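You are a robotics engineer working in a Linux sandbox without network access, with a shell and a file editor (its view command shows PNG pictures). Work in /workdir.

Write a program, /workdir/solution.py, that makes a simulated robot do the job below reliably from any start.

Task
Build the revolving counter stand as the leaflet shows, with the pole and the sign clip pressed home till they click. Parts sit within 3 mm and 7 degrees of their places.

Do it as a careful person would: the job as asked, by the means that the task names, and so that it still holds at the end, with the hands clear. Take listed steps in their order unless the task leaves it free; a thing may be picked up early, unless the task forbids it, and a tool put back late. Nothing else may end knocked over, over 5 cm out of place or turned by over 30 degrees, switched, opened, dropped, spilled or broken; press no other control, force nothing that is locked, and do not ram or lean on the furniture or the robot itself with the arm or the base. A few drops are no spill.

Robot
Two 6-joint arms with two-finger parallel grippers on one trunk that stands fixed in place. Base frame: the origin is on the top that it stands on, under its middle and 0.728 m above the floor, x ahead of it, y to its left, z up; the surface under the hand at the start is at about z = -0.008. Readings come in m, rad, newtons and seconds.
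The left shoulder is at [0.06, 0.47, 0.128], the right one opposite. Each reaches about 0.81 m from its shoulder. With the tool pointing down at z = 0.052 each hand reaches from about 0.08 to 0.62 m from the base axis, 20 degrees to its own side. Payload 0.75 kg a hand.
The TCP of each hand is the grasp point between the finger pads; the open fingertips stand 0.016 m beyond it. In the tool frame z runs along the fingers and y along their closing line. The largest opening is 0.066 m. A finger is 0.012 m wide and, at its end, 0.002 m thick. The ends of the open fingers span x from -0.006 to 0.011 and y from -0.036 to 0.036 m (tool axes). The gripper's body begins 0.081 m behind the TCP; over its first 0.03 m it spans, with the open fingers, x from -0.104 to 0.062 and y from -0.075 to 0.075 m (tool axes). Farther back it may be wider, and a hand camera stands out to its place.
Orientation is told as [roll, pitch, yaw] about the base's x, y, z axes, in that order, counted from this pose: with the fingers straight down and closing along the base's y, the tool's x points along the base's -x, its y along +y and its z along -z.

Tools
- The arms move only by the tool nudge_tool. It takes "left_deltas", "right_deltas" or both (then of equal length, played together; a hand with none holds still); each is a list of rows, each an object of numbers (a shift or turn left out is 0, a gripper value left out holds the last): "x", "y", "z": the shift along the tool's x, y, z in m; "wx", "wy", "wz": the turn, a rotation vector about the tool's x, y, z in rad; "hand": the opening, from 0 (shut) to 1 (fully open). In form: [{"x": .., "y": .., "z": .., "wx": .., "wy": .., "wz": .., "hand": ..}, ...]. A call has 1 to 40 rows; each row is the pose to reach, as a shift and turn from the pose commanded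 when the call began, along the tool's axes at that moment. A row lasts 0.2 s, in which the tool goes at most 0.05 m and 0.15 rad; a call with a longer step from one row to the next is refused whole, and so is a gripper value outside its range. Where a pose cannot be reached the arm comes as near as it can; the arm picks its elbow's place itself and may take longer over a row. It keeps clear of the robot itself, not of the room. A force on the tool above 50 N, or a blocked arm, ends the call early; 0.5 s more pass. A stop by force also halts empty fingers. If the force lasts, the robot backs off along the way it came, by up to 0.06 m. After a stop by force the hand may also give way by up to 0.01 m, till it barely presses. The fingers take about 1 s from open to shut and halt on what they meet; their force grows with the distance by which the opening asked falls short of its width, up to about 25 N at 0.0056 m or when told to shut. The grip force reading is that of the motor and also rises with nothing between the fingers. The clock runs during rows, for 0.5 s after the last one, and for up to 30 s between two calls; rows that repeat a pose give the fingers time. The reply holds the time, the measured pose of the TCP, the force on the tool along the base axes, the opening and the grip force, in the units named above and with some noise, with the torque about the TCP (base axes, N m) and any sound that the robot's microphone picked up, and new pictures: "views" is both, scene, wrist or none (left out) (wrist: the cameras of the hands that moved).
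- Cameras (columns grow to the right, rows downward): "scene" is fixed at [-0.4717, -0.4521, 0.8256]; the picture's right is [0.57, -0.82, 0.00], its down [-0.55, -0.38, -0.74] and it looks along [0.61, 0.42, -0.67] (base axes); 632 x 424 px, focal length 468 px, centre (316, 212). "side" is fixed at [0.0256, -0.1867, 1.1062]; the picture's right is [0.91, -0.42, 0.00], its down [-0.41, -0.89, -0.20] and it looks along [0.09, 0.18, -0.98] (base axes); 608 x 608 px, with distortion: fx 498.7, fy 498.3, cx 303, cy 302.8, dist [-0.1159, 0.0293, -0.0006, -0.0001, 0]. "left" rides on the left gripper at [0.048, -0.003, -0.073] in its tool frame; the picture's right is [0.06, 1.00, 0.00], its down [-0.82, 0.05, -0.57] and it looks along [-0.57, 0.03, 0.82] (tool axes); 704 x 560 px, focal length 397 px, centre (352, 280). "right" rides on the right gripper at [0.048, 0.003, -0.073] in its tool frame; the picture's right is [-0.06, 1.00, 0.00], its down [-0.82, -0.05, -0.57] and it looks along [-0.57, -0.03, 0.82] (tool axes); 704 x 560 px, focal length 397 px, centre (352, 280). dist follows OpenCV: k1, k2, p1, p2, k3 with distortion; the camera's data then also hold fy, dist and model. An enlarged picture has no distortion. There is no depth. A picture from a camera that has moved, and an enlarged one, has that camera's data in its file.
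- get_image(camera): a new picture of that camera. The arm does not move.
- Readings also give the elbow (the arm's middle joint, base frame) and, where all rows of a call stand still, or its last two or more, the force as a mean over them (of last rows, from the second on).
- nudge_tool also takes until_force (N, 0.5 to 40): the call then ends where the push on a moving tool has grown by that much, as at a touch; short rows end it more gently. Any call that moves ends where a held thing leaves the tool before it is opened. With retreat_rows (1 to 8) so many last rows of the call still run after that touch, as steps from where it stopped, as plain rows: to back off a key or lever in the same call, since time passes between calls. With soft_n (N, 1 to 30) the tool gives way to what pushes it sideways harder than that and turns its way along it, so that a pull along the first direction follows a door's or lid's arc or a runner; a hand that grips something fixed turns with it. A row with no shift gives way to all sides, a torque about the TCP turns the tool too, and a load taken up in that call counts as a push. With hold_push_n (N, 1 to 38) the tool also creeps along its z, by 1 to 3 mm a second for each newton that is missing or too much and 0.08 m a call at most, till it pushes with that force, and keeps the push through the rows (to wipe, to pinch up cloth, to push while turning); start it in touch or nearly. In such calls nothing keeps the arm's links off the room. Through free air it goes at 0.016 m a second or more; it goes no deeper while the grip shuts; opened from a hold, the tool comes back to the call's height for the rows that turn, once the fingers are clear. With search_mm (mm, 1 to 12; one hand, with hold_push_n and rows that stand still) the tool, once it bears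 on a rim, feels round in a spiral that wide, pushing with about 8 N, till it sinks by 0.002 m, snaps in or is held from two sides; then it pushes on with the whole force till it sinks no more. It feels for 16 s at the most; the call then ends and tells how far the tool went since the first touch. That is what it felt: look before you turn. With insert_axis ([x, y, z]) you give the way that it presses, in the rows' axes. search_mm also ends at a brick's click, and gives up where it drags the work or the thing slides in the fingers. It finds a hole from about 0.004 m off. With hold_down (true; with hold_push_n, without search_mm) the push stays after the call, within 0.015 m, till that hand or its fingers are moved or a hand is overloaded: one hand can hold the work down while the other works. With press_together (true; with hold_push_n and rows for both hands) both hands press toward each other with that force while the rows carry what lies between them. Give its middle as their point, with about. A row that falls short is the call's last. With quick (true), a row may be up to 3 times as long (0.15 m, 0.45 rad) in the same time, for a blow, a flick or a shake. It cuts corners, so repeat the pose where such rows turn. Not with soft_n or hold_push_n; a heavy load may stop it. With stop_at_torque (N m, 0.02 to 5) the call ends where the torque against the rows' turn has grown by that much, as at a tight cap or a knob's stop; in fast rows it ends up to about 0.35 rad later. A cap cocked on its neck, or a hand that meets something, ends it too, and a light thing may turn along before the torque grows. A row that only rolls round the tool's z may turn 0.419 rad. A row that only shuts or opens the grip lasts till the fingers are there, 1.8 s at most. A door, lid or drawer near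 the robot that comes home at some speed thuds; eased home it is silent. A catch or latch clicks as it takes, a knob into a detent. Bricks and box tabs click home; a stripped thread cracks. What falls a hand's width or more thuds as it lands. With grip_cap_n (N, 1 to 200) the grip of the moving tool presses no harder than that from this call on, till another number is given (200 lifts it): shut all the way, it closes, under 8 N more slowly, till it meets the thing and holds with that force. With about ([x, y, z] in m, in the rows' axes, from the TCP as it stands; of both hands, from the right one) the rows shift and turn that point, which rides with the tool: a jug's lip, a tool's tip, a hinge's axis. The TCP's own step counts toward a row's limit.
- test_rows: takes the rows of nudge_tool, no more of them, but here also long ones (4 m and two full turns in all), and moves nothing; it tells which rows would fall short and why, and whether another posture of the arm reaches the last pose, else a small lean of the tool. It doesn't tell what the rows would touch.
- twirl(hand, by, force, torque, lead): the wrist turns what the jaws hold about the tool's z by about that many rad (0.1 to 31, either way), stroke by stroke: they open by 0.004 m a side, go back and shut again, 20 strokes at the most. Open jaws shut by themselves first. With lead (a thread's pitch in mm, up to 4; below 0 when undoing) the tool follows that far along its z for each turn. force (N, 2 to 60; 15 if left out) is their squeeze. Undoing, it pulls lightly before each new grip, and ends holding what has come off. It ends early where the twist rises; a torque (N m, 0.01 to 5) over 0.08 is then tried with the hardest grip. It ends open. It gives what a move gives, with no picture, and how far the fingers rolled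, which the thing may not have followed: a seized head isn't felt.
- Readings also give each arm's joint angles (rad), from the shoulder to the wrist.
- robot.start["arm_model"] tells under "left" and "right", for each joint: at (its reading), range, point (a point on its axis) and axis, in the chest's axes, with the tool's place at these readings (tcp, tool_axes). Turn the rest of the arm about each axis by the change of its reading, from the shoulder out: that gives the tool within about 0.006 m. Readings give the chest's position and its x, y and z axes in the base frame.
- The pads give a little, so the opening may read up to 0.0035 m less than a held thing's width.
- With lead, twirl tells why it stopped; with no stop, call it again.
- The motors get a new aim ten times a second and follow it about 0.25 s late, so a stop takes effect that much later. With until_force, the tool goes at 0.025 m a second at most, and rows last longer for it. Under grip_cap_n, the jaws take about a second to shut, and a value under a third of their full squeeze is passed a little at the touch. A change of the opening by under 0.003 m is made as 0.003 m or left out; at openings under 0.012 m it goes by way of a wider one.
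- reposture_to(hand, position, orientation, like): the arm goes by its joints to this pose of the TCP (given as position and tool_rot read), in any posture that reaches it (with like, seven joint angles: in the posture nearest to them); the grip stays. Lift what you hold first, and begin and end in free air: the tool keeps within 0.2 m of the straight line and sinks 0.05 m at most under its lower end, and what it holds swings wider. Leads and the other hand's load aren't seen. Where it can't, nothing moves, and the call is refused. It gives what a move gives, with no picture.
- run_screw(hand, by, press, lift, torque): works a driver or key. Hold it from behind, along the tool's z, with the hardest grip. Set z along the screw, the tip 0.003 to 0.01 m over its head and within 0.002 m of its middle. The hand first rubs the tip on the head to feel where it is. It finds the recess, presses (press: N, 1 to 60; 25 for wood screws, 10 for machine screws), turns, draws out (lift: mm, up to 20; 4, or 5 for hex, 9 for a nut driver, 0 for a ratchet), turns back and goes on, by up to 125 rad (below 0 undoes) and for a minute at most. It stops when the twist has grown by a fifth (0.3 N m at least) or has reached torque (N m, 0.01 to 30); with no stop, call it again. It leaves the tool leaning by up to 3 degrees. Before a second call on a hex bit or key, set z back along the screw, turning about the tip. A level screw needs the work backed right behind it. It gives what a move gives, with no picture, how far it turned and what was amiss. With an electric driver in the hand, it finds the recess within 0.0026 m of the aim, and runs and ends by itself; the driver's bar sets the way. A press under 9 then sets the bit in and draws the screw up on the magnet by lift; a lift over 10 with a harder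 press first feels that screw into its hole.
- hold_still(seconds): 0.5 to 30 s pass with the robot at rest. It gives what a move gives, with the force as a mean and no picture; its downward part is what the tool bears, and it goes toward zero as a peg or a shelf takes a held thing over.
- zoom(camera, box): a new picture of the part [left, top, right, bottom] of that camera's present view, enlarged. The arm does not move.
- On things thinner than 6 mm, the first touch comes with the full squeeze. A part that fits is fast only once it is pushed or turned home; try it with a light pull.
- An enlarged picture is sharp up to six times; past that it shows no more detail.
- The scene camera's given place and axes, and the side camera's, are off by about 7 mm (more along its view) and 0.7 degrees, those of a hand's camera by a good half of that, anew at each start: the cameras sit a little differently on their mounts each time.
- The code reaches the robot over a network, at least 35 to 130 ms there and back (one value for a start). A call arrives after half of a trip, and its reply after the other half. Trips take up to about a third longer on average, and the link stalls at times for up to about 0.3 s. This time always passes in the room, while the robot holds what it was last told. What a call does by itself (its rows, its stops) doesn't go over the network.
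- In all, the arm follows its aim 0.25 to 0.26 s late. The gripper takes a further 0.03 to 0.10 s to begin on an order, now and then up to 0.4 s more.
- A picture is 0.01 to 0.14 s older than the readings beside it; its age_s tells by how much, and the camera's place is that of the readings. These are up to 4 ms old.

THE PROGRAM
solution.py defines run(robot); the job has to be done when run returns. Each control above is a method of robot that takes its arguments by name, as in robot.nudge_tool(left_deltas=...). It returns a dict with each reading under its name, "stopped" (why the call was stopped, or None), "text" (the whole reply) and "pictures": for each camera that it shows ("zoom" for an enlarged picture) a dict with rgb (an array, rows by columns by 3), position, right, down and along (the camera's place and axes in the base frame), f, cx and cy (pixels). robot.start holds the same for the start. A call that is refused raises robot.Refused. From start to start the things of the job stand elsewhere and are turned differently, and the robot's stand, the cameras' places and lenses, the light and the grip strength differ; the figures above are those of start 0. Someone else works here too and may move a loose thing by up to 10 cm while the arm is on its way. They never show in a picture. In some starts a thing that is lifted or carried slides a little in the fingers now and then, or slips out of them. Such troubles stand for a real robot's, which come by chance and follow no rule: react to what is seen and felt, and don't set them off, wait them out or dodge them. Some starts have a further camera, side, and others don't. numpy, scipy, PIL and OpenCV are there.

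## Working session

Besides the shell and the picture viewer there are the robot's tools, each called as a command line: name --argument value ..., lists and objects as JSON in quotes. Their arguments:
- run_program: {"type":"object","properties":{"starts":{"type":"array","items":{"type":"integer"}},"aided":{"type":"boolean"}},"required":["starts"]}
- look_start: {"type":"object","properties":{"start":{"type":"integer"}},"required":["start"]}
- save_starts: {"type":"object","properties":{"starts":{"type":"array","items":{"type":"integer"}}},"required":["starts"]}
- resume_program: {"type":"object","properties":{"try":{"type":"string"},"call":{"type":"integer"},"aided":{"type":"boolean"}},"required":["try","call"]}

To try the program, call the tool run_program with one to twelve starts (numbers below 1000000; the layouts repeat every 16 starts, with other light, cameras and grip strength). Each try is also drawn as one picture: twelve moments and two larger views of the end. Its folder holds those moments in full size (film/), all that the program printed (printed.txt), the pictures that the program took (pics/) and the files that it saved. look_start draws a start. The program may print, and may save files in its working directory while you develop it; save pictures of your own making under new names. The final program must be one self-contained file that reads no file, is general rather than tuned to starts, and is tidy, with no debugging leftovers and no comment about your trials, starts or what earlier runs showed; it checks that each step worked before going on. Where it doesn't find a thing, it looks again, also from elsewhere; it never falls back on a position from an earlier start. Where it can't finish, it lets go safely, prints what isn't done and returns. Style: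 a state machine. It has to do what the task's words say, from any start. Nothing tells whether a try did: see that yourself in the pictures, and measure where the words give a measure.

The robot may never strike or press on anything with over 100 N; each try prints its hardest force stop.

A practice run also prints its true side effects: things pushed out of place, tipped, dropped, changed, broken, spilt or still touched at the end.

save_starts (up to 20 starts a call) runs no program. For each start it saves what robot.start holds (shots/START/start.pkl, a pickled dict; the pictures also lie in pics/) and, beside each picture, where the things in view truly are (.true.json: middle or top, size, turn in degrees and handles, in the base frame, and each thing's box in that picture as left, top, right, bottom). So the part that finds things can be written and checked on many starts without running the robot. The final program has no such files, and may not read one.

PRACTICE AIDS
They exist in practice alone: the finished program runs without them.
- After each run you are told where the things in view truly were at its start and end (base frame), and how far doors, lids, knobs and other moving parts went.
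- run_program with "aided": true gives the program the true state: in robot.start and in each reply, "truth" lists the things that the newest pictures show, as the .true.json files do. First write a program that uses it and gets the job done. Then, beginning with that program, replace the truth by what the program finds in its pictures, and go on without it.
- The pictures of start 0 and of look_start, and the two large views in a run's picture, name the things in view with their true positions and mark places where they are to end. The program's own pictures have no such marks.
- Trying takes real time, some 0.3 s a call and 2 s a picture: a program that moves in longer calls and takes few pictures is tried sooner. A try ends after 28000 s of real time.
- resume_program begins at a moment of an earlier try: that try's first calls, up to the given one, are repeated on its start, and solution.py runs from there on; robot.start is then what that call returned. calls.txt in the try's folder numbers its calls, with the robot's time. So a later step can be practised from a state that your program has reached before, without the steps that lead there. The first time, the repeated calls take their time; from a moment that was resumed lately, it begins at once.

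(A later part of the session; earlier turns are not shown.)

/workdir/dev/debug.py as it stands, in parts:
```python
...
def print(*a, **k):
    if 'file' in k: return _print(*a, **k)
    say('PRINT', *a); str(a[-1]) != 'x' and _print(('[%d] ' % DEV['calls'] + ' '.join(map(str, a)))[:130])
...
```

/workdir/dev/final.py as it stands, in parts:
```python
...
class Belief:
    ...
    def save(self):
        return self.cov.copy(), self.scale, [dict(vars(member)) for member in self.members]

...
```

```bash
cd /workdir/dev && python3 - <<'E'
import glob
from PIL import Image
ims=[]
for s in range(199,211):
    f=sorted(glob.glob(f'/workdir/runs/054_start{s}/film/*.png'))[-1]
    im=Image.open(f).convert('RGB'); ims.append(im); print(s, im.size)
W,H=ims[0].size
out=Image.new('RGB',(4*400,3*440))
for k,im in enumerate(ims):
    w,h=im.size
    c=im.crop((int(w*0.22),int(h*0.12),int(w*0.22)+200,int(h*0.12)+220)).resize((400,440),Image.LANCZOS)
    out.paste(c,((k%4)*400,(k//4)*440))
out.save('ends054.png')
E
sed -n 1,330p src/s70_job.py
```

```text
199 (640, 400)
200 (640, 400)
201 (640, 400)
202 (640, 400)
203 (640, 400)
204 (640, 400)
205 (640, 400)
206 (640, 400)
207 (640, 400)
208 (640, 400)
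209 (640, 400)
210 (640, 400)


# ---------------------------------------------------------------- the job

COUNTS = {FOOT: 1, HUB: 1, RING: 1, HOOK: 4, CLIP: 1, CARD: 1, BLOCK: 1}
STEPS = (POLE, RING, HUB, HOOK, HOOK, HOOK, HOOK, CLIP, CARD)
OVERVIEWS = ((0.21, 75, 0, -14), (0.27, 80, 0, 0), (0.29, 55, -55, 0), (0.30, 60, 85, 0), (0.33, 75, 0, 16))
FURTHER_VIEWS = ((0.23, 95, 0, -24), (0.23, 45, 0, -24), (0.34, 90, -40, -8), (0.36, 62, 0, -14), (0.26, 30, 40, -5),
                 (0.36, 75, 60, -10), (0.40, 72, -70, 0))
ROUGH = gauge(np.eye(3), 1.2, 1.5)
PUSH_RADIUS = 75.0
PATIENCE = 10
SEARCHES = 7
DETOUR = 9.0


def cheapest(options):
    return min(options, key=lambda option: option[0])


class Job:
    """The state machine: each state is a method that does one thing, checks it and returns the next state."""

    def __init__(self, robot):
        self.link = Link(robot)
        self.scene, self.random = Scene(self.link), np.random.default_rng(2)
        self.fitted, self.views, self.tried, self.setbacks, self.searches = [], [], [], 0, 0
        self.arm = self.part = self.method = self.grip = self.base = self.berth = None
        self.origin = self.clear = self.offset = self.cameras = self.unchecked = self.pushed = None

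    def run(self):
        state = self.rise
        while state:
            self.scene.lenience = 0.04 * min(max(self.setbacks, self.searches - 1), 3)
            try:
                state = state()
            except (Setback, np.linalg.LinAlgError) as setback:
                print("Setback:", setback)
                self.setbacks += 1
                state = (self.recover if self.setbacks < PATIENCE else
                         self.give_up if self.setbacks < PATIENCE + 3 else None)
        undone = [kind.name for kind in STEPS[len(self.fitted):]]
        print("Not fitted: " + ", ".join(undone) if undone else "The stand is built.")

    @property
    def scale(self):
        return self.scene.belief.scale

    # moving about

    def go(self, arm, tool, opening=None):
        space = self.scene.space(arm, max(arm.opening, opening or 0))
        arm.travel(space.route(arm.posture, arm.reach([tool])[0], self.random), opening)

    def overview(self, arm, radius, bearing, swing, tilt):
        """A tool pose high over the table; the angles count in degrees toward the robot's middle."""
        inward = -np.sign(arm.chain.shoulder[1]) * DEG
        position = arm.chain.shoulder * [1, 1, 0] + radius * flat(bearing * inward) + EZ * (UNSEEN_HEIGHT + 0.055)
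        return frame(tool_axes((bearing + swing) * inward, tilt * DEG), position)

    def park(self, arm):
        tool = self.overview(arm, 0.2, 50, 0, 0)
        if np.abs(gap(tool, arm.pose) * [4, 4, 4, 1, 1, 1]).max() > 0.15:
            self.go(arm, tool, None if arm.held else FULL_OPENING)

    def hovering(self, tool):
        """Where the hand looks from before it goes to a grip, and where it withdraws to."""
        return shifted(tool, tool[:3, :3] @ self.method.hover + EZ * 0.012)

    # planning

    def awkwardness(self, arm, space, poses, margin=0.0):
        """A cost of going through tool poses; endless where one is out of reach or too near to something."""
        postures = arm.chain.solve_path(poses)
        slack = arm.chain.slack(postures, arm.terms[0])
        clearance = space.clearance(postures).min() - margin if slack > 0.02 else -1
        if clearance <= 0:
            return np.inf
        return 0.3 * (postures[0][3] ** 2 + postures[0][5] ** 2) + 0.25 / slack + 0.01 / clearance

    def detour(self):
        """What it costs to set the part down on the way and grip it anew."""
        return DETOUR if self.part.kind in (RING, HUB, CLIP) else np.inf

    def grips(self, arm):
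        """All grips on the part, cheapest first, with what it costs to put it in so or else to set it down between."""
        options = []
        for grip in self.method.grips(self.scale):
            placing = min(self.choose_seat(arm, inv(grip.pose), grip.opening)[0], self.detour())
            for turn in symmetries(self.part.kind):
                pose = upright((0, 0, 0), turn) @ grip.pose
                failures = sum(np.allclose(pose, other.pose, atol=0.002) for other in self.tried)
                options.append((grip.cost + 2 * failures + placing, grip._replace(pose=pose)))
        return sorted(options, key=lambda option: option[0])

    def choose_grip(self, arm, grips, pose):
        """The cost and the least awkward of the grips on the part at a pose."""
        skip, best = self.part.lineage() + (self.fitted if self.part.parent is self.base else []), (np.inf, None)
        for cost, grip in grips:
            if cost < best[0]:
                tool, space = pose @ grip.pose, self.scene.space(arm, grip.opening, skip, 0.015)
                cost += self.awkwardness(arm, space, [self.hovering(tool), tool], -0.0015 * self.setbacks)
                best = cheapest([best, (cost, grip)])
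        return best

    def choose_spot(self):
        """The cost and the berth of a free spot on the table from which the held part can be gripped anew."""
        scene, arm, part = self.scene, self.arm, self.part
        space, spots = scene.space(arm, self.grip.opening, sink=0.025), []
        for _, lie in product(range(500), [ORIGIN] + ON_END * (part.kind is HUB)):
            x, y, yaw = self.random.uniform([0.02, -0.3, -np.pi], [0.34, 0.3, np.pi])
            pose = scene.table.pose @ upright((x, y, 0), yaw) @ sized(lie, self.scale)
            tool = pose @ inv(part.local)
            cost = self.awkwardness(arm, space, [shifted(tool, EZ * 0.04), tool, self.hovering(tool)], 0.01)
            if cost < np.inf:
                spots.append((cost + DETOUR * (lie is not ORIGIN), pose))
        grips = [(each, self.grips(each)) for each in scene.arms]
        options = [(cost + min(self.choose_grip(*choice, pose)[0] for choice in grips), scene.resting(pose, part.kind))
                   for cost, pose in spots[:80]]
        return cheapest(options + [(np.inf, None)])

    def facing(self, arm):
        """The heading from the stand to an arm."""
        return heading(arm.chain.shoulder - self.base.pose[:3, 3])

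    def hooks(self):
        return [thing for thing in self.fitted if thing.kind is HOOK]

    def free_pockets(self):
        taken = [heading(hook.local[:3, 0]) for hook in self.hooks()]
        return [turn for turn in symmetries(HUB) if all(abs(wrap(turn - other)) > 0.7 for other in taken)]

    def hub_turn(self):
        """The least turn of the hub that makes a free pocket face the arm; forward where that is as good."""
        yaw = heading(self.base.pose[:3, 0])
        return min((wrap(self.facing(self.arm) - yaw - turn) for turn in self.free_pockets()),
                   key=lambda angle: abs(angle - 0.5))

    def choose_seat(self, arm, local, opening):
        """The cost and berth of the best seat for the part, held so; hub and clip are lined up for what follows."""
        scene, kind, base = self.scene, self.part.kind, self.base.pose
        if local[2, 2] > 0:
            return np.inf, None
        turns = self.free_pockets() if kind is HOOK else symmetries(kind)
        if kind in (HUB, CLIP):
            line = self.facing(scene.arms[1])
            if kind is CLIP:
                line += wrap(heading(scene.of(HUB)[0].pose[:3, 0]) - line, HUB.period)
            turns = turns + line - heading(base[:3, 0])
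        space, options = scene.space(arm, opening, self.base.lineage() + self.fitted + [self.part]), []
        slack = self.method.play / 9 + spread(0, (0, 0, 3 if kind is HUB else 0))
        for turn in turns:
            seat = upright((0, 0, 0), turn) @ upright(self.method.seat * self.scale)
            tool = base @ seat @ inv(local)
            path = [shifted(tool, EZ * (self.travel() + 0.03)), tool, self.hovering(tool)]
            options.append((self.awkwardness(arm, space, path), Berth(self.base, seat, self.method.play, slack)))
        return cheapest(options)

    def pushing(self, hook, tilt):
        """Tool poses in which the shut fingers come down behind a fitted hook, push the hub round by it and rise."""
        angle, start, radius = self.hub_turn(), heading(hook.pose[:3, 0]), PUSH_RADIUS * MM * self.scale
        behind, axes = np.sign(angle) / radius, tool_axes(self.facing(self.arm) + np.pi, tilt)
        bearings = np.linspace(start - 0.024 * behind, start + angle - 0.01 * behind, 3 + int(abs(angle) / 0.11))
        path = [(bearings[0], 0.06)] + [(bearing, 0) for bearing in bearings]
        path += [(bearings[-1] - 0.008 * behind, back) for back in (0.003, 0.02, 0.04, 0.06)]
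        centre = apply(self.base.pose, EZ * HUB_HEIGHT * MM * self.scale) - axes @ FINGERTIP
        return [frame(axes, centre + radius * flat(bearing) - back * axes[:, 2]) for bearing, back in path]

    def stand_by(self):
        """Bring the free hand to where its camera sees the held part and its seat from the side."""
        arm, target = self.scene.other(self.arm), self.focus() + EZ * 0.015
        coming = self.arm.reach([self.aim(0)[0], self.hovering(self.aim(0)[0])], self.arm.posture)
        space, options = self.scene.space(arm, FULL_OPENING, coming=coming), []
        for bearing in np.arange(0, 360, 12) * DEG:
            aside = abs(flat(bearing) @ self.arm.pose[:3, 1])
            for slope, distance in product(np.array([20, 35, 50]) * DEG, (0.21, 0.26, 0.32) if aside > 0.55 else ()):
                axes = tool_axes(bearing, 65 * DEG - slope)
                eye = target - distance * (flat(bearing) * np.cos(slope) - EZ * np.sin(slope))
                tool = frame(axes, eye - axes @ arm.camera.local[:3, 3])
                options.append((self.awkwardness(arm, space, [tool], 0.03) + 8 * distance + slope - 2 * aside, tool))
        cost, tool = cheapest(options)
        self.cameras = [self.arm.camera]
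        if cost < np.inf:
            self.go(arm, tool, FULL_OPENING)
            self.cameras.insert(0, arm.camera)

    # the held part and its seat

    def tip(self):
        """Where the part's leading point is."""
        return apply(self.part.pose, self.method.tip * self.scale)

    def travel(self):
        return self.method.travel * self.scale

    def place(self):
        """The pose in which the part is to be let go."""
        return self.berth.parent.pose @ self.berth.local

    def mouth(self):
        """Where the part's leading point enters its base."""
        return apply(self.place(), self.method.tip * self.scale + EZ * self.travel())

    def focus(self):
        """Where the cameras look: at the mouth, or so far above it that the whole card shows."""
        return self.mouth() + EZ * (0.025 if self.part.kind is CARD else 0)

    def height(self):
        """How high the part's leading point stands over its place."""
        return (self.tip() - apply(self.place(), self.method.tip * self.scale)) @ self.berth.parent.pose[:3, 2]

    def aim(self, height):
        """The tool pose that holds the part so high over its place, the part's tip on the tool, and the tolerances."""
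        place = shifted(self.place(), self.berth.parent.pose[:3, 2] * height)
        return (place @ upright(self.offset) @ inv(self.part.local),
                apply(self.part.local, self.method.tip * self.scale),
                gauge(place[:3, :3], self.method.shift, self.method.turn))

    def hold(self):
        """Take the part to ride with the tool, squared and centred by the fingers."""
        arm, part, pivot = self.arm, self.part, self.grip.pivot
        local = inv(arm.pose) @ part.pose
        normal = local[:3, :3] @ self.grip.pose[:3, 1]
        if part.kind.period == 0:
            normal = unit(EY - local[:3, 2] * local[1, 2])
        local = frame(turn_onto(normal, EY), pivot) @ shifted(local, -pivot)
        local[1, 3] -= apply(local @ self.grip.pose, pivot)[1]
        lever, free = local[:3, 3] - pivot, np.diag([1, 0, 1, 0, 1, 0])
        doubt = free @ carried_spread(self.scene.belief.doubt(part, arm), -lever) @ free
        part.attach(arm, local, carried_spread(doubt + spread((0.7, 0.2, 0.7), (0.4, 0.6, 0.5)), lever),
                    carried_spread(spread((1, 0.1, 1), (0.3, 2, 0.3)), lever))
        arm.held = part

    def sight_part(self, views):
        """Look for the held part, also as it would lie had it slid or turned between the fingers.

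        The last view is the hand's own. It shows the card edge on, so it only adds to what another view has found.
        """
        part, pivot = self.part, self.grip.pivot
        if part.kind is CARD and len(views) == 1:
            return self.holding()
        if part.kind is POLE:
            slides, turns = [part.local[:3, 2] * slide for slide in range(14, -72, -14)], (0,)
        else:
            ways = [rot(EY * k * np.pi / 3) @ EZ for k in range(6)]
            lengths, turns = (15, 30) if part.kind is CARD else (15,), (0, 24, -24, 48, -48)
            slides = [np.zeros(3)] + [way * length for length in lengths for way in ways]
        poses = [frame(rot(EY * turn * DEG), pivot + slide * MM) @ shifted(part.local, -pivot)
                 for slide, turn in product(slides, turns)]
        seen = self.scene.sight(views[:-1] if part.kind is CARD else views, part, elsewhere=poses)
        if seen and part.kind is CARD:
            self.scene.sight(views[-1:], part, stirs=(0,))
        return seen

    def holding(self):
        return self.arm.opening > 0.25 * self.grip.width

    def mind_part(self, helpers=()):
        """Check that the part is still held, with the hand's camera and any that help it."""
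        name = self.part.kind.name
        if not self.holding():
            raise Setback(f"the {name} has left the fingers")
        if not self.sight_part([(camera, camera.picture()) for camera in (*helpers, self.arm.camera)]):
            raise Setback(f"the {name} is not seen in the hand")

    def close_ups(self):
        return [(camera, camera.picture(self.focus())) for camera in self.cameras]

    def sight_stand(self, views, stirs=(0, 1, 3)):
        """Sight what of the stand is near the mouth, from the top down; tells whether any of it was seen."""
        near = [thing for thing in self.fitted[::-1] if thing.kind is not HOOK
                and np.linalg.norm(apply(thing.pose, thing.kind.mark) - self.mouth()) < 0.09]
        seen = False
        for thing in near if self.base in near else near + [self.base]:
            seen |= self.scene.sight(views, thing, (0,) if seen else stirs, 0.5 if thing is self.base else 0.65)
        return seen

    def watch(self):
        """Look at the held part and at its base together, with each camera that stands by."""
        part, base = self.part, self.base
        part.loosen(0.1)
        for node in base.lineage():
            node.loosen(0.15)
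        views = self.close_ups()
        if not (self.sight_stand(views)
                or self.sight_stand([(camera, camera.picture()) for camera in self.cameras], (1, 3, 8))):
            base.lineage()[-1].lost = True
            raise Setback(f"the {base.kind.name} is not where it was")
        if not (self.holding() and self.sight_part(views)):
            self.mind_part(self.cameras[:-1])

    def probe(self, attempt, height):
        """Line the part up at a height over its place; later attempts lie on a widening spiral."""
        self.offset = self.method.probe * np.sqrt(max(attempt - 1, 0)) * flat(1.6 + 2.4 * attempt + self.setbacks)
        self.arm.settle(*self.aim(height))

    def descend(self, height):
        """Lower the part in small steps that press lightly at most; tells whether it got down to the height."""
        stalls = 0
        while self.height() > height and stalls < 3:
            before = self.height()
            self.arm.nudge(*self.aim(max(before - 0.004, height - 0.0015)), push=2.5 * stalls, free=False,
                           pulse=self.method.clicks and before < 0.005)
            stalls = stalls + 1 if before - self.height() < 0.0012 else 0
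        return self.height() <= height

    def look_at_part(self):
        """Look at the part from near by, before it is gripped; only then is it plain which way up the hub is."""
        scene, part, camera = self.scene, self.part, self.arm.camera
        view = camera.picture()
        if not [scene.sight([(camera, view)], thing) for thing in part.lineage()[::-1]][-1]:
            part.lost = True
            raise Setback(f"the {part.kind.name} is not where it was")
        if part.kind is HUB and part.pose[2, 2] > 0.9 and not scene.shows(camera, view, part, pockets_shape()):
            part.attach(*scene.resting(part.pose @ sized(UPSIDE_DOWN, self.scale), HUB))
            raise Setback("the hub lies upside down")

    # the states: looking over the table

    def rise(self):
        for arm in self.scene.arms:
            raised = arm.posture
            while arm.chain.pose(raised)[2, 3] < UNSEEN_HEIGHT + 0.055:
                raised[1] -= 0.02
            arm.travel([raised])
        self.views = [(arm, view) for arm in self.scene.arms[::-1] for view in OVERVIEWS]
        return self.scan

    def scan(self):
        scene = self.scene
```

View /workdir/dev/ends054.png

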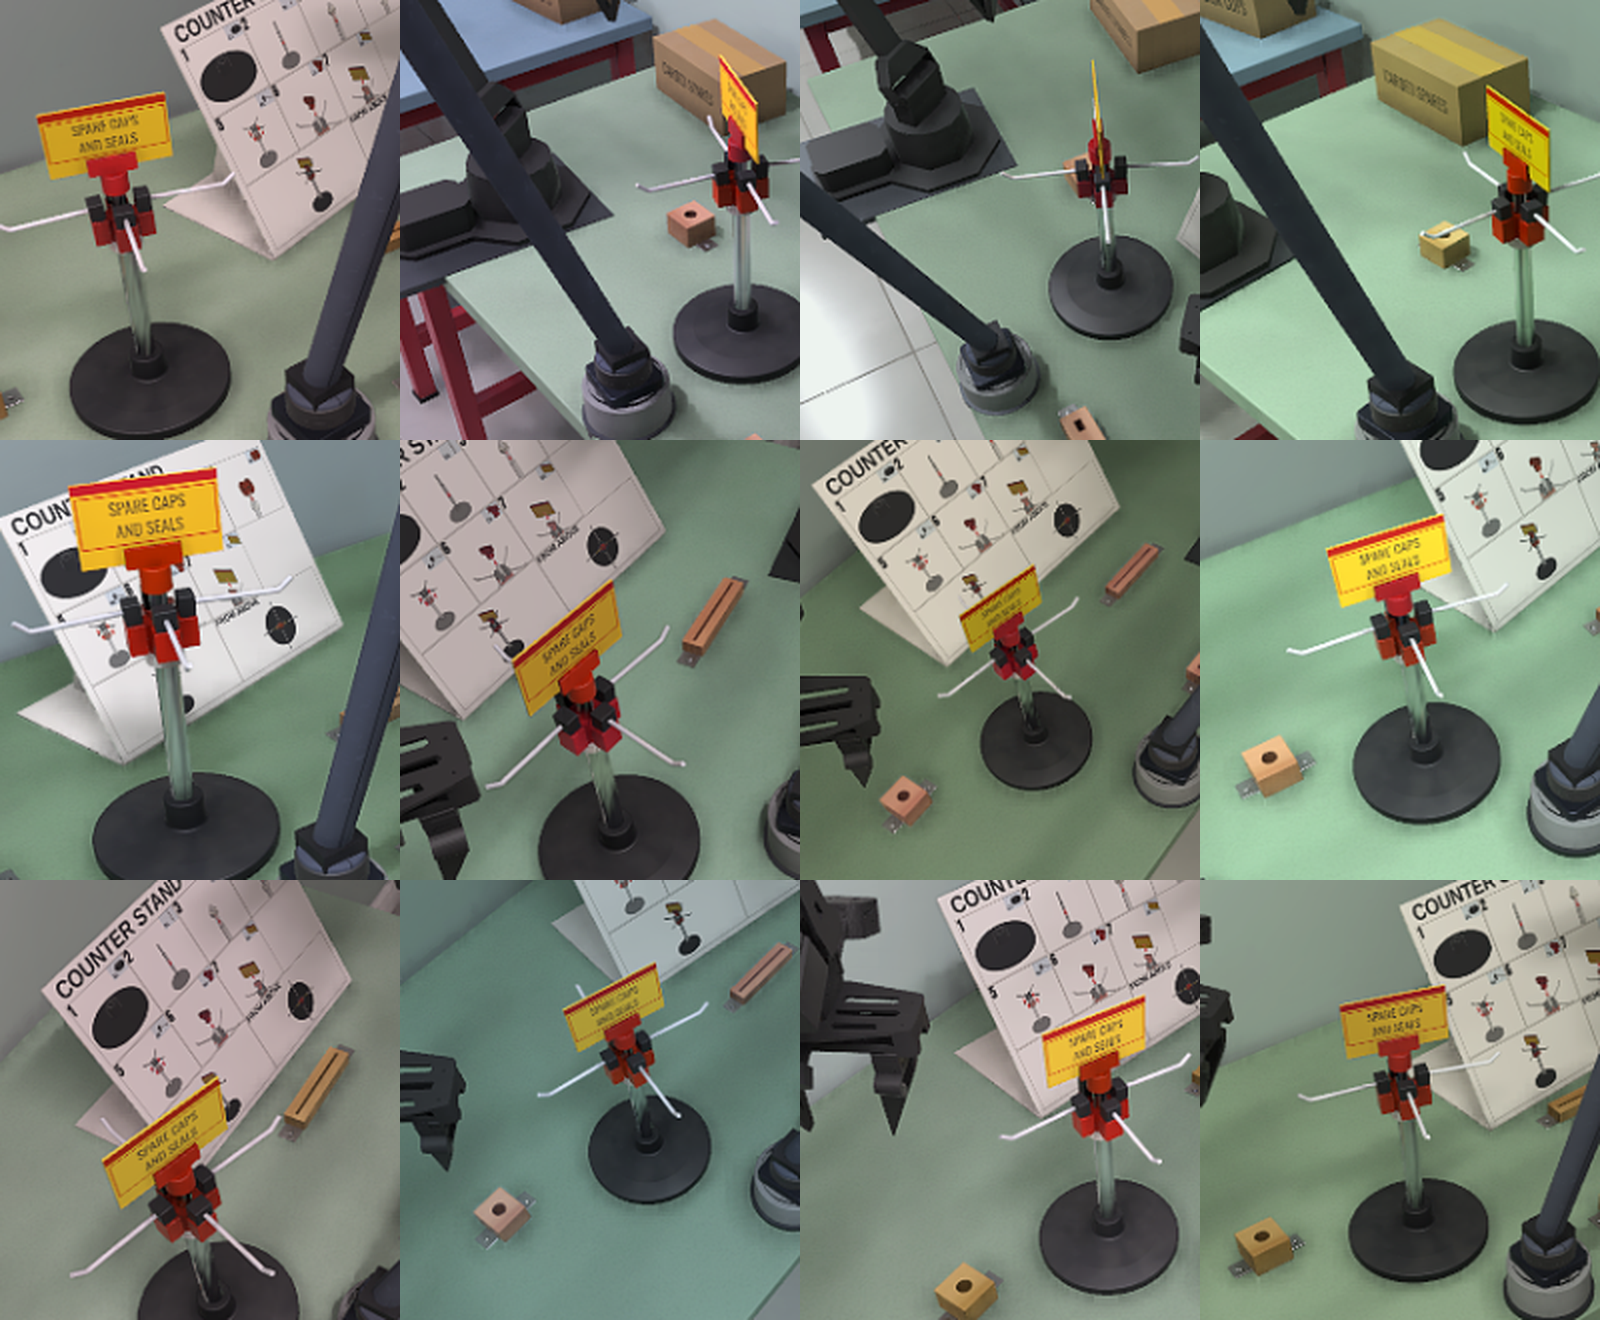

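```bash
cd /workdir/dev && sed -n 330,800p src/s70_job.py
```

```text
        scene = self.scene
        arm, view = self.views.pop(0)
        self.park(scene.other(arm))
        self.go(arm, self.overview(arm, *view), FULL_OPENING)
        scene.take_stock(arm.camera, COUNTS, max(self.searches, 1))
        if scene.leaflet and not self.missing():
            self.views = []
        return self.choose

    def missing(self):
        """A kind of thing that is not found, if any; after a step's first search only that step's needs count."""
        needed = (FOOT,) + (STEPS[:len(self.fitted) + 1] if self.searches > 1 else STEPS)
        return next((kind for kind in needed if len(self.scene.of(kind)) < needed.count(kind)), None)

    def find(self):
        """Look the table over again; each further search looks from other places and heeds fainter colours."""
        scene, kind = self.scene, self.missing()
        self.searches += 1
        if self.searches > SEARCHES:
            print(f"The {kind.name} is not to be found.")
            return self.give_up
        arms = scene.arms[::-1] if kind in RIGHT_HANDED else scene.arms
        sway = np.array([0.02, 8, 25, 6]) * (self.searches > 1)
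        self.views = [(arm, view + self.random.uniform(-sway, sway))
                      for views in (OVERVIEWS, FURTHER_VIEWS) for arm in arms if not arm.held for view in views]
        return self.scan

    def choose(self):
        scene = self.scene
        if self.unchecked:
            return self.check
        if len(self.fitted) == len(STEPS) or self.setbacks >= PATIENCE:
            return self.finish
        if self.views:
            return self.scan
        if not scene.leaflet:
            scene.place_leaflet()
        if self.missing():
            return self.find
        if self.arm and self.arm.held:
            self.park(scene.other(self.arm))
            return self.carry
        kind = STEPS[len(self.fitted)]
        self.method, self.base = METHODS[kind], scene.of(METHODS[kind].base)[0]
        self.part = max((thing for thing in scene.of(kind) if thing not in self.fitted),
                        key=lambda each: (each.parent is self.base, each.pose[1, 3]))
        self.arm = scene.arms[kind in RIGHT_HANDED]
        return self.choose_hand

    def choose_hand(self):
        """Choose the grip, with the other hand if the usual one would find it hard."""
        scene, options = self.scene, []
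        for arm in (self.arm, scene.other(self.arm)):
            self.park(scene.other(arm))
            options.append((*self.choose_grip(arm, self.grips(arm), self.part.pose), arm))
            easy = options[0][0] < DETOUR
            if self.part.kind is HOOK and self.hooks() and self.part.parent is not self.base:
                if abs(self.hub_turn()) > (30 if easy else 10) * DEG:
                    return self.turn_hub
            if easy:
                break
        cost, grip, arm = cheapest(options)
        if cost == np.inf:
            raise Setback(f"the {self.part.kind.name} is out of reach")
        self.arm, self.grip = arm, grip
        self.park(scene.other(arm))
        return self.approach

    # the states: fitting one part

    def turn_hub(self):
        """Push a fitted hook round with the shut fingers, till a free pocket faces the arm."""
        scene, arm, hub = self.scene, self.arm, self.base
        space = scene.space(arm, 0.0, self.hooks())
        _, hook, tilt = cheapest([(self.awkwardness(arm, space, self.pushing(hook, tilt)) + 2 * tilt, hook, tilt)
                                  for hook, tilt in product(self.hooks(), np.array([20, 32, 42, 52]) * DEG)])
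        self.go(arm, self.pushing(hook, tilt)[0], 0.0)
        scene.look(arm.camera, [hub] + self.hooks())
        angle, path = self.hub_turn(), self.pushing(hook, tilt)
        arm.glide(path[1])
        for stretch in (path[2:-4], path[-4:]):
            arm.follow(arm.reach(stretch, arm.posture))
        hub.local = stepped(hub.local, np.r_[0, 0, 0, EZ * angle])
        hub.loosen(2)
        views = [(arm.camera, arm.camera.picture())]
        turns = [stepped(hub.local, np.r_[0, 0, 0, EZ * turn * DEG]) for turn in (20, -20, 40, -40)]
        if not (scene.sight(views, hub, elsewhere=turns) and scene.sight(views, hook)):
            raise Setback("the hub has not turned as it should")
        self.pushed = hook
        return self.straighten_hook if len(self.free_pockets()) == 1 else self.choose

    def straighten_hook(self):
        """Press lightly on the pushed hook's rod, so that it does not stay wedged askew in its pocket."""
        arm, start = self.arm, self.arm.pose
        spot = apply(self.pushed.pose, EX * (PUSH_RADIUS - POCKET) * MM * self.scale)
        spot[2] = apply(self.base.pose, EZ * (HUB_HEIGHT + 8) * MM * self.scale)[2]
        tool = shifted(start, spot - apply(start, FINGERTIP))
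        arm.glide(shifted(tool, EZ * 0.012))
        arm.glide(tool, 0.003, free=False)
        arm.glide(shifted(tool, EZ * 0.045))
        if not self.scene.look(arm.camera, [self.base, self.pushed]):
            raise Setback("the hub is not where it was")
        return self.choose

    def approach(self):
        self.tried.append(self.grip)
        self.go(self.arm, self.hovering(self.part.pose @ self.grip.pose), self.grip.opening)
        self.look_at_part()
        return self.grasp

    def grasp(self):
        arm, part = self.arm, self.part
        tool = part.pose @ self.grip.pose
        arm.glide(shifted(tool, tool[:3, :3] @ unit(self.method.hover) * 0.018))
        self.look_at_part()
        tool = part.pose @ self.grip.pose
        arm.glide(tool, 0.007)
        arm.settle(tool, FINGERTIP, ROUGH, 5)
        if np.linalg.norm(arm.miss(tool, FINGERTIP)[:3]) > 0.006 + 0.0005 * self.setbacks:
            raise Setback(f"the hand does not get to the {part.kind.name}")
        arm.fingers(0.0)
        if abs(arm.opening + 0.001 - self.grip.width) > min(0.003, 0.45 * self.grip.width):
            raise Setback(f"the fingers missed the {part.kind.name}")
        if part.parent is self.base:
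            self.clear = self.mouth()[2] + 0.02
        else:
            self.clear, self.berth = self.tip()[2] + 0.05, None
            self.origin = Berth(part.parent, part.local, 4 * part.slack, part.slack)
        self.hold()
        self.link.clicked = False
        return self.lift

    def lift(self):
        """Draw the part straight up till it is clear of what it stood in."""
        for _ in range(4):
            rise = self.clear - self.tip()[2]
            if rise < 0.008:
                return self.choose
            self.arm.glide(shifted(self.arm.pose, EZ * rise), 0.008)
            self.mind_part()
        raise Setback(f"the {self.part.kind.name} does not come free")

    def carry(self):
        arm = self.arm
        cost, berth = self.choose_seat(arm, self.part.local, self.grip.opening)
        if cost > self.detour():
            return self.change_grip
        if cost == np.inf:
            raise Setback(f"the place of the {self.part.kind.name} is out of reach")
        self.berth, self.offset = berth, np.zeros(3)
        self.go(arm, self.aim(self.travel() + 0.028)[0])
        self.clear = self.mouth()[2] + 0.025
        self.mind_part()
        self.stand_by()
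        self.watch()
        arm.glide(self.aim(self.travel() + 0.008)[0], 0.007)
        return self.enter

    def change_grip(self):
        cost, self.berth = self.choose_spot()
        if cost == np.inf:
            raise Setback(f"there is no room to set the {self.part.kind.name} down")
        return self.set_down

    def set_down(self):
        self.offset, self.clear = np.zeros(3), self.place()[2, 3] + 0.05
        self.go(self.arm, self.aim(0.04)[0])
        for attempt in range(10):
            views = [(self.arm.camera, self.arm.camera.picture())]
            self.sight_part(views)
            if self.berth.parent.kind is BLOCK:
                self.scene.sight(views, self.berth.parent)
            self.probe(attempt, 0.035)
            self.descend(-0.012)
            if self.height() < 0.007:
                break
        return self.release

    def enter(self):
        """Put the part's tip into the mouth; where it meets the rim, look again and try a little aside."""
        arm, mouth = self.arm, self.travel()
        self.link.clicked = False
        for attempt in range(10):
            self.watch()
            self.probe(attempt, mouth + 0.003)
            if self.descend(mouth - min(0.01, 0.5 * mouth)):
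                return self.lower
            arm.nudge(*self.aim(mouth + 0.005))
        raise Setback(f"the {self.part.kind.name} does not go in")

    def lower(self):
        """Take the part down to its seat; what would not drop the last bit by its own weight, till it bears."""
        while self.height() > 0.025:
            before = self.height()
            self.arm.glide(self.aim(before - 0.014)[0], 0.005, free=False)
            if before - self.height() < 0.007:
                break
        self.descend(-0.003 if self.method.clicks or self.part.kind is HOOK else 0.0012)
        if self.link.clicked and self.method.clicks:
            return self.release
        self.mind_part()
        if self.height() > (0.01 if self.method.clicks else 0.004):
            raise Setback(f"the {self.part.kind.name} is stuck on its way")
        return self.press if self.method.clicks else self.centre_card if self.part.kind is CARD else self.release

    def centre_card(self):
        """Slide the card along the slot to its middle."""
        for _ in range(4):
            if abs((self.tip() - self.mouth()) @ self.place()[:3, 0]) > 0.0006:
                self.arm.nudge(*self.aim(0.0008), free=False)
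        return self.release

    def press(self):
        """Press ever harder till the part clicks."""
        for push in (8, 14, 20, 26, 32, 38, 44, 50):
            try:
                self.arm.nudge(*self.aim(self.height() - 0.002), push=push, free=False, pulse=True)
            except Setback as stop:
                print("While pressing,", stop)
            if self.link.clicked:
                return self.release
        raise Setback(f"the {self.part.kind.name} does not click")

    def release(self):
        arm, part = self.arm, self.part
        arm.send([arm.motors + arm.lag(arm.motors, np.zeros(6))])
        arm.fingers(self.grip.opening)
        part.attach(*self.berth)
        arm.held, self.unchecked = None, part.parent is self.base
        for node in part.lineage()[1:]:
            node.loosen(0.5)
        arm.glide(self.hovering(arm.pose))
        return self.choose

    def check(self):
        """See that the part sits in its place; a part that is not is gripped anew by the states that follow."""
        scene, part, name = self.scene, self.part, self.part.kind.name
        seat = self.berth.local
        higher = [shifted(seat, EZ * height) for height in np.arange(0.004, self.travel() + 0.003, 0.004)]
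        views, self.unchecked = self.close_ups(), False
        self.sight_stand(views)
        seen = scene.sight(views, part, elsewhere=higher)
        if not (self.method.clicks and self.link.clicked):
            part.lost = not seen
            if not seen:
                raise Setback(f"the {name} is not seen in its place")
            if self.method.clicks:
                raise Setback(f"the {name} has not clicked")
            if np.abs(gap(part.local, seat)[:3]).max() > 0.0017 + 0.0003 * self.setbacks:
                raise Setback(f"the {name} does not sit right")
        self.fitted.append(part)
        self.tried, self.setbacks, self.searches = [], 0, 0
        return self.choose

    # the states: setbacks and the end

    def recover(self):
        """Find out what has become of the part, and get the hand clear."""
        scene, arm, part = self.scene, self.arm, self.part
        if not self.grip or self.views:
            return self.choose if self.views or scene.paper else self.rise
        if arm.held:
            if self.method.clicks and self.link.clicked:
                return self.release
            arm.fingers(0.0)
            if self.holding():
                part.loosen(2)
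                self.clear = max(self.clear, self.tip()[2] + 0.01)
                return self.put_back if self.setbacks == PATIENCE // 2 else self.lift
            if self.berth and np.linalg.norm((self.tip() - self.mouth())[:2]) < 0.012:
                return self.release
            where, arm.held = part.pose[:3, 3], None
            part.attach(*self.origin)
            part.lost = np.linalg.norm((part.pose[:3, 3] - where)[:2]) > 0.03
        if scene.space(arm, arm.opening).clearance(arm.posture) < 0.012 or arm.pose[2, 3] < 0.05:
            arm.fingers(max(arm.opening, self.grip.opening))
            arm.glide(self.hovering(arm.pose))
        return self.choose

    def put_back(self):
        """Take the held part back to where it came from."""
        self.arm.glide(shifted(self.arm.pose, EZ * max(self.clear - self.tip()[2], 0)))
        self.park(self.scene.other(self.arm))
        self.berth = self.origin
        return self.set_down

    def give_up(self):
        self.setbacks = max(self.setbacks, PATIENCE)
        return self.put_back if self.arm and self.arm.held else self.finish

    def finish(self):
        for arm in self.scene.arms:
            self.park(arm)


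def run(robot):
    Job(robot).run()
```

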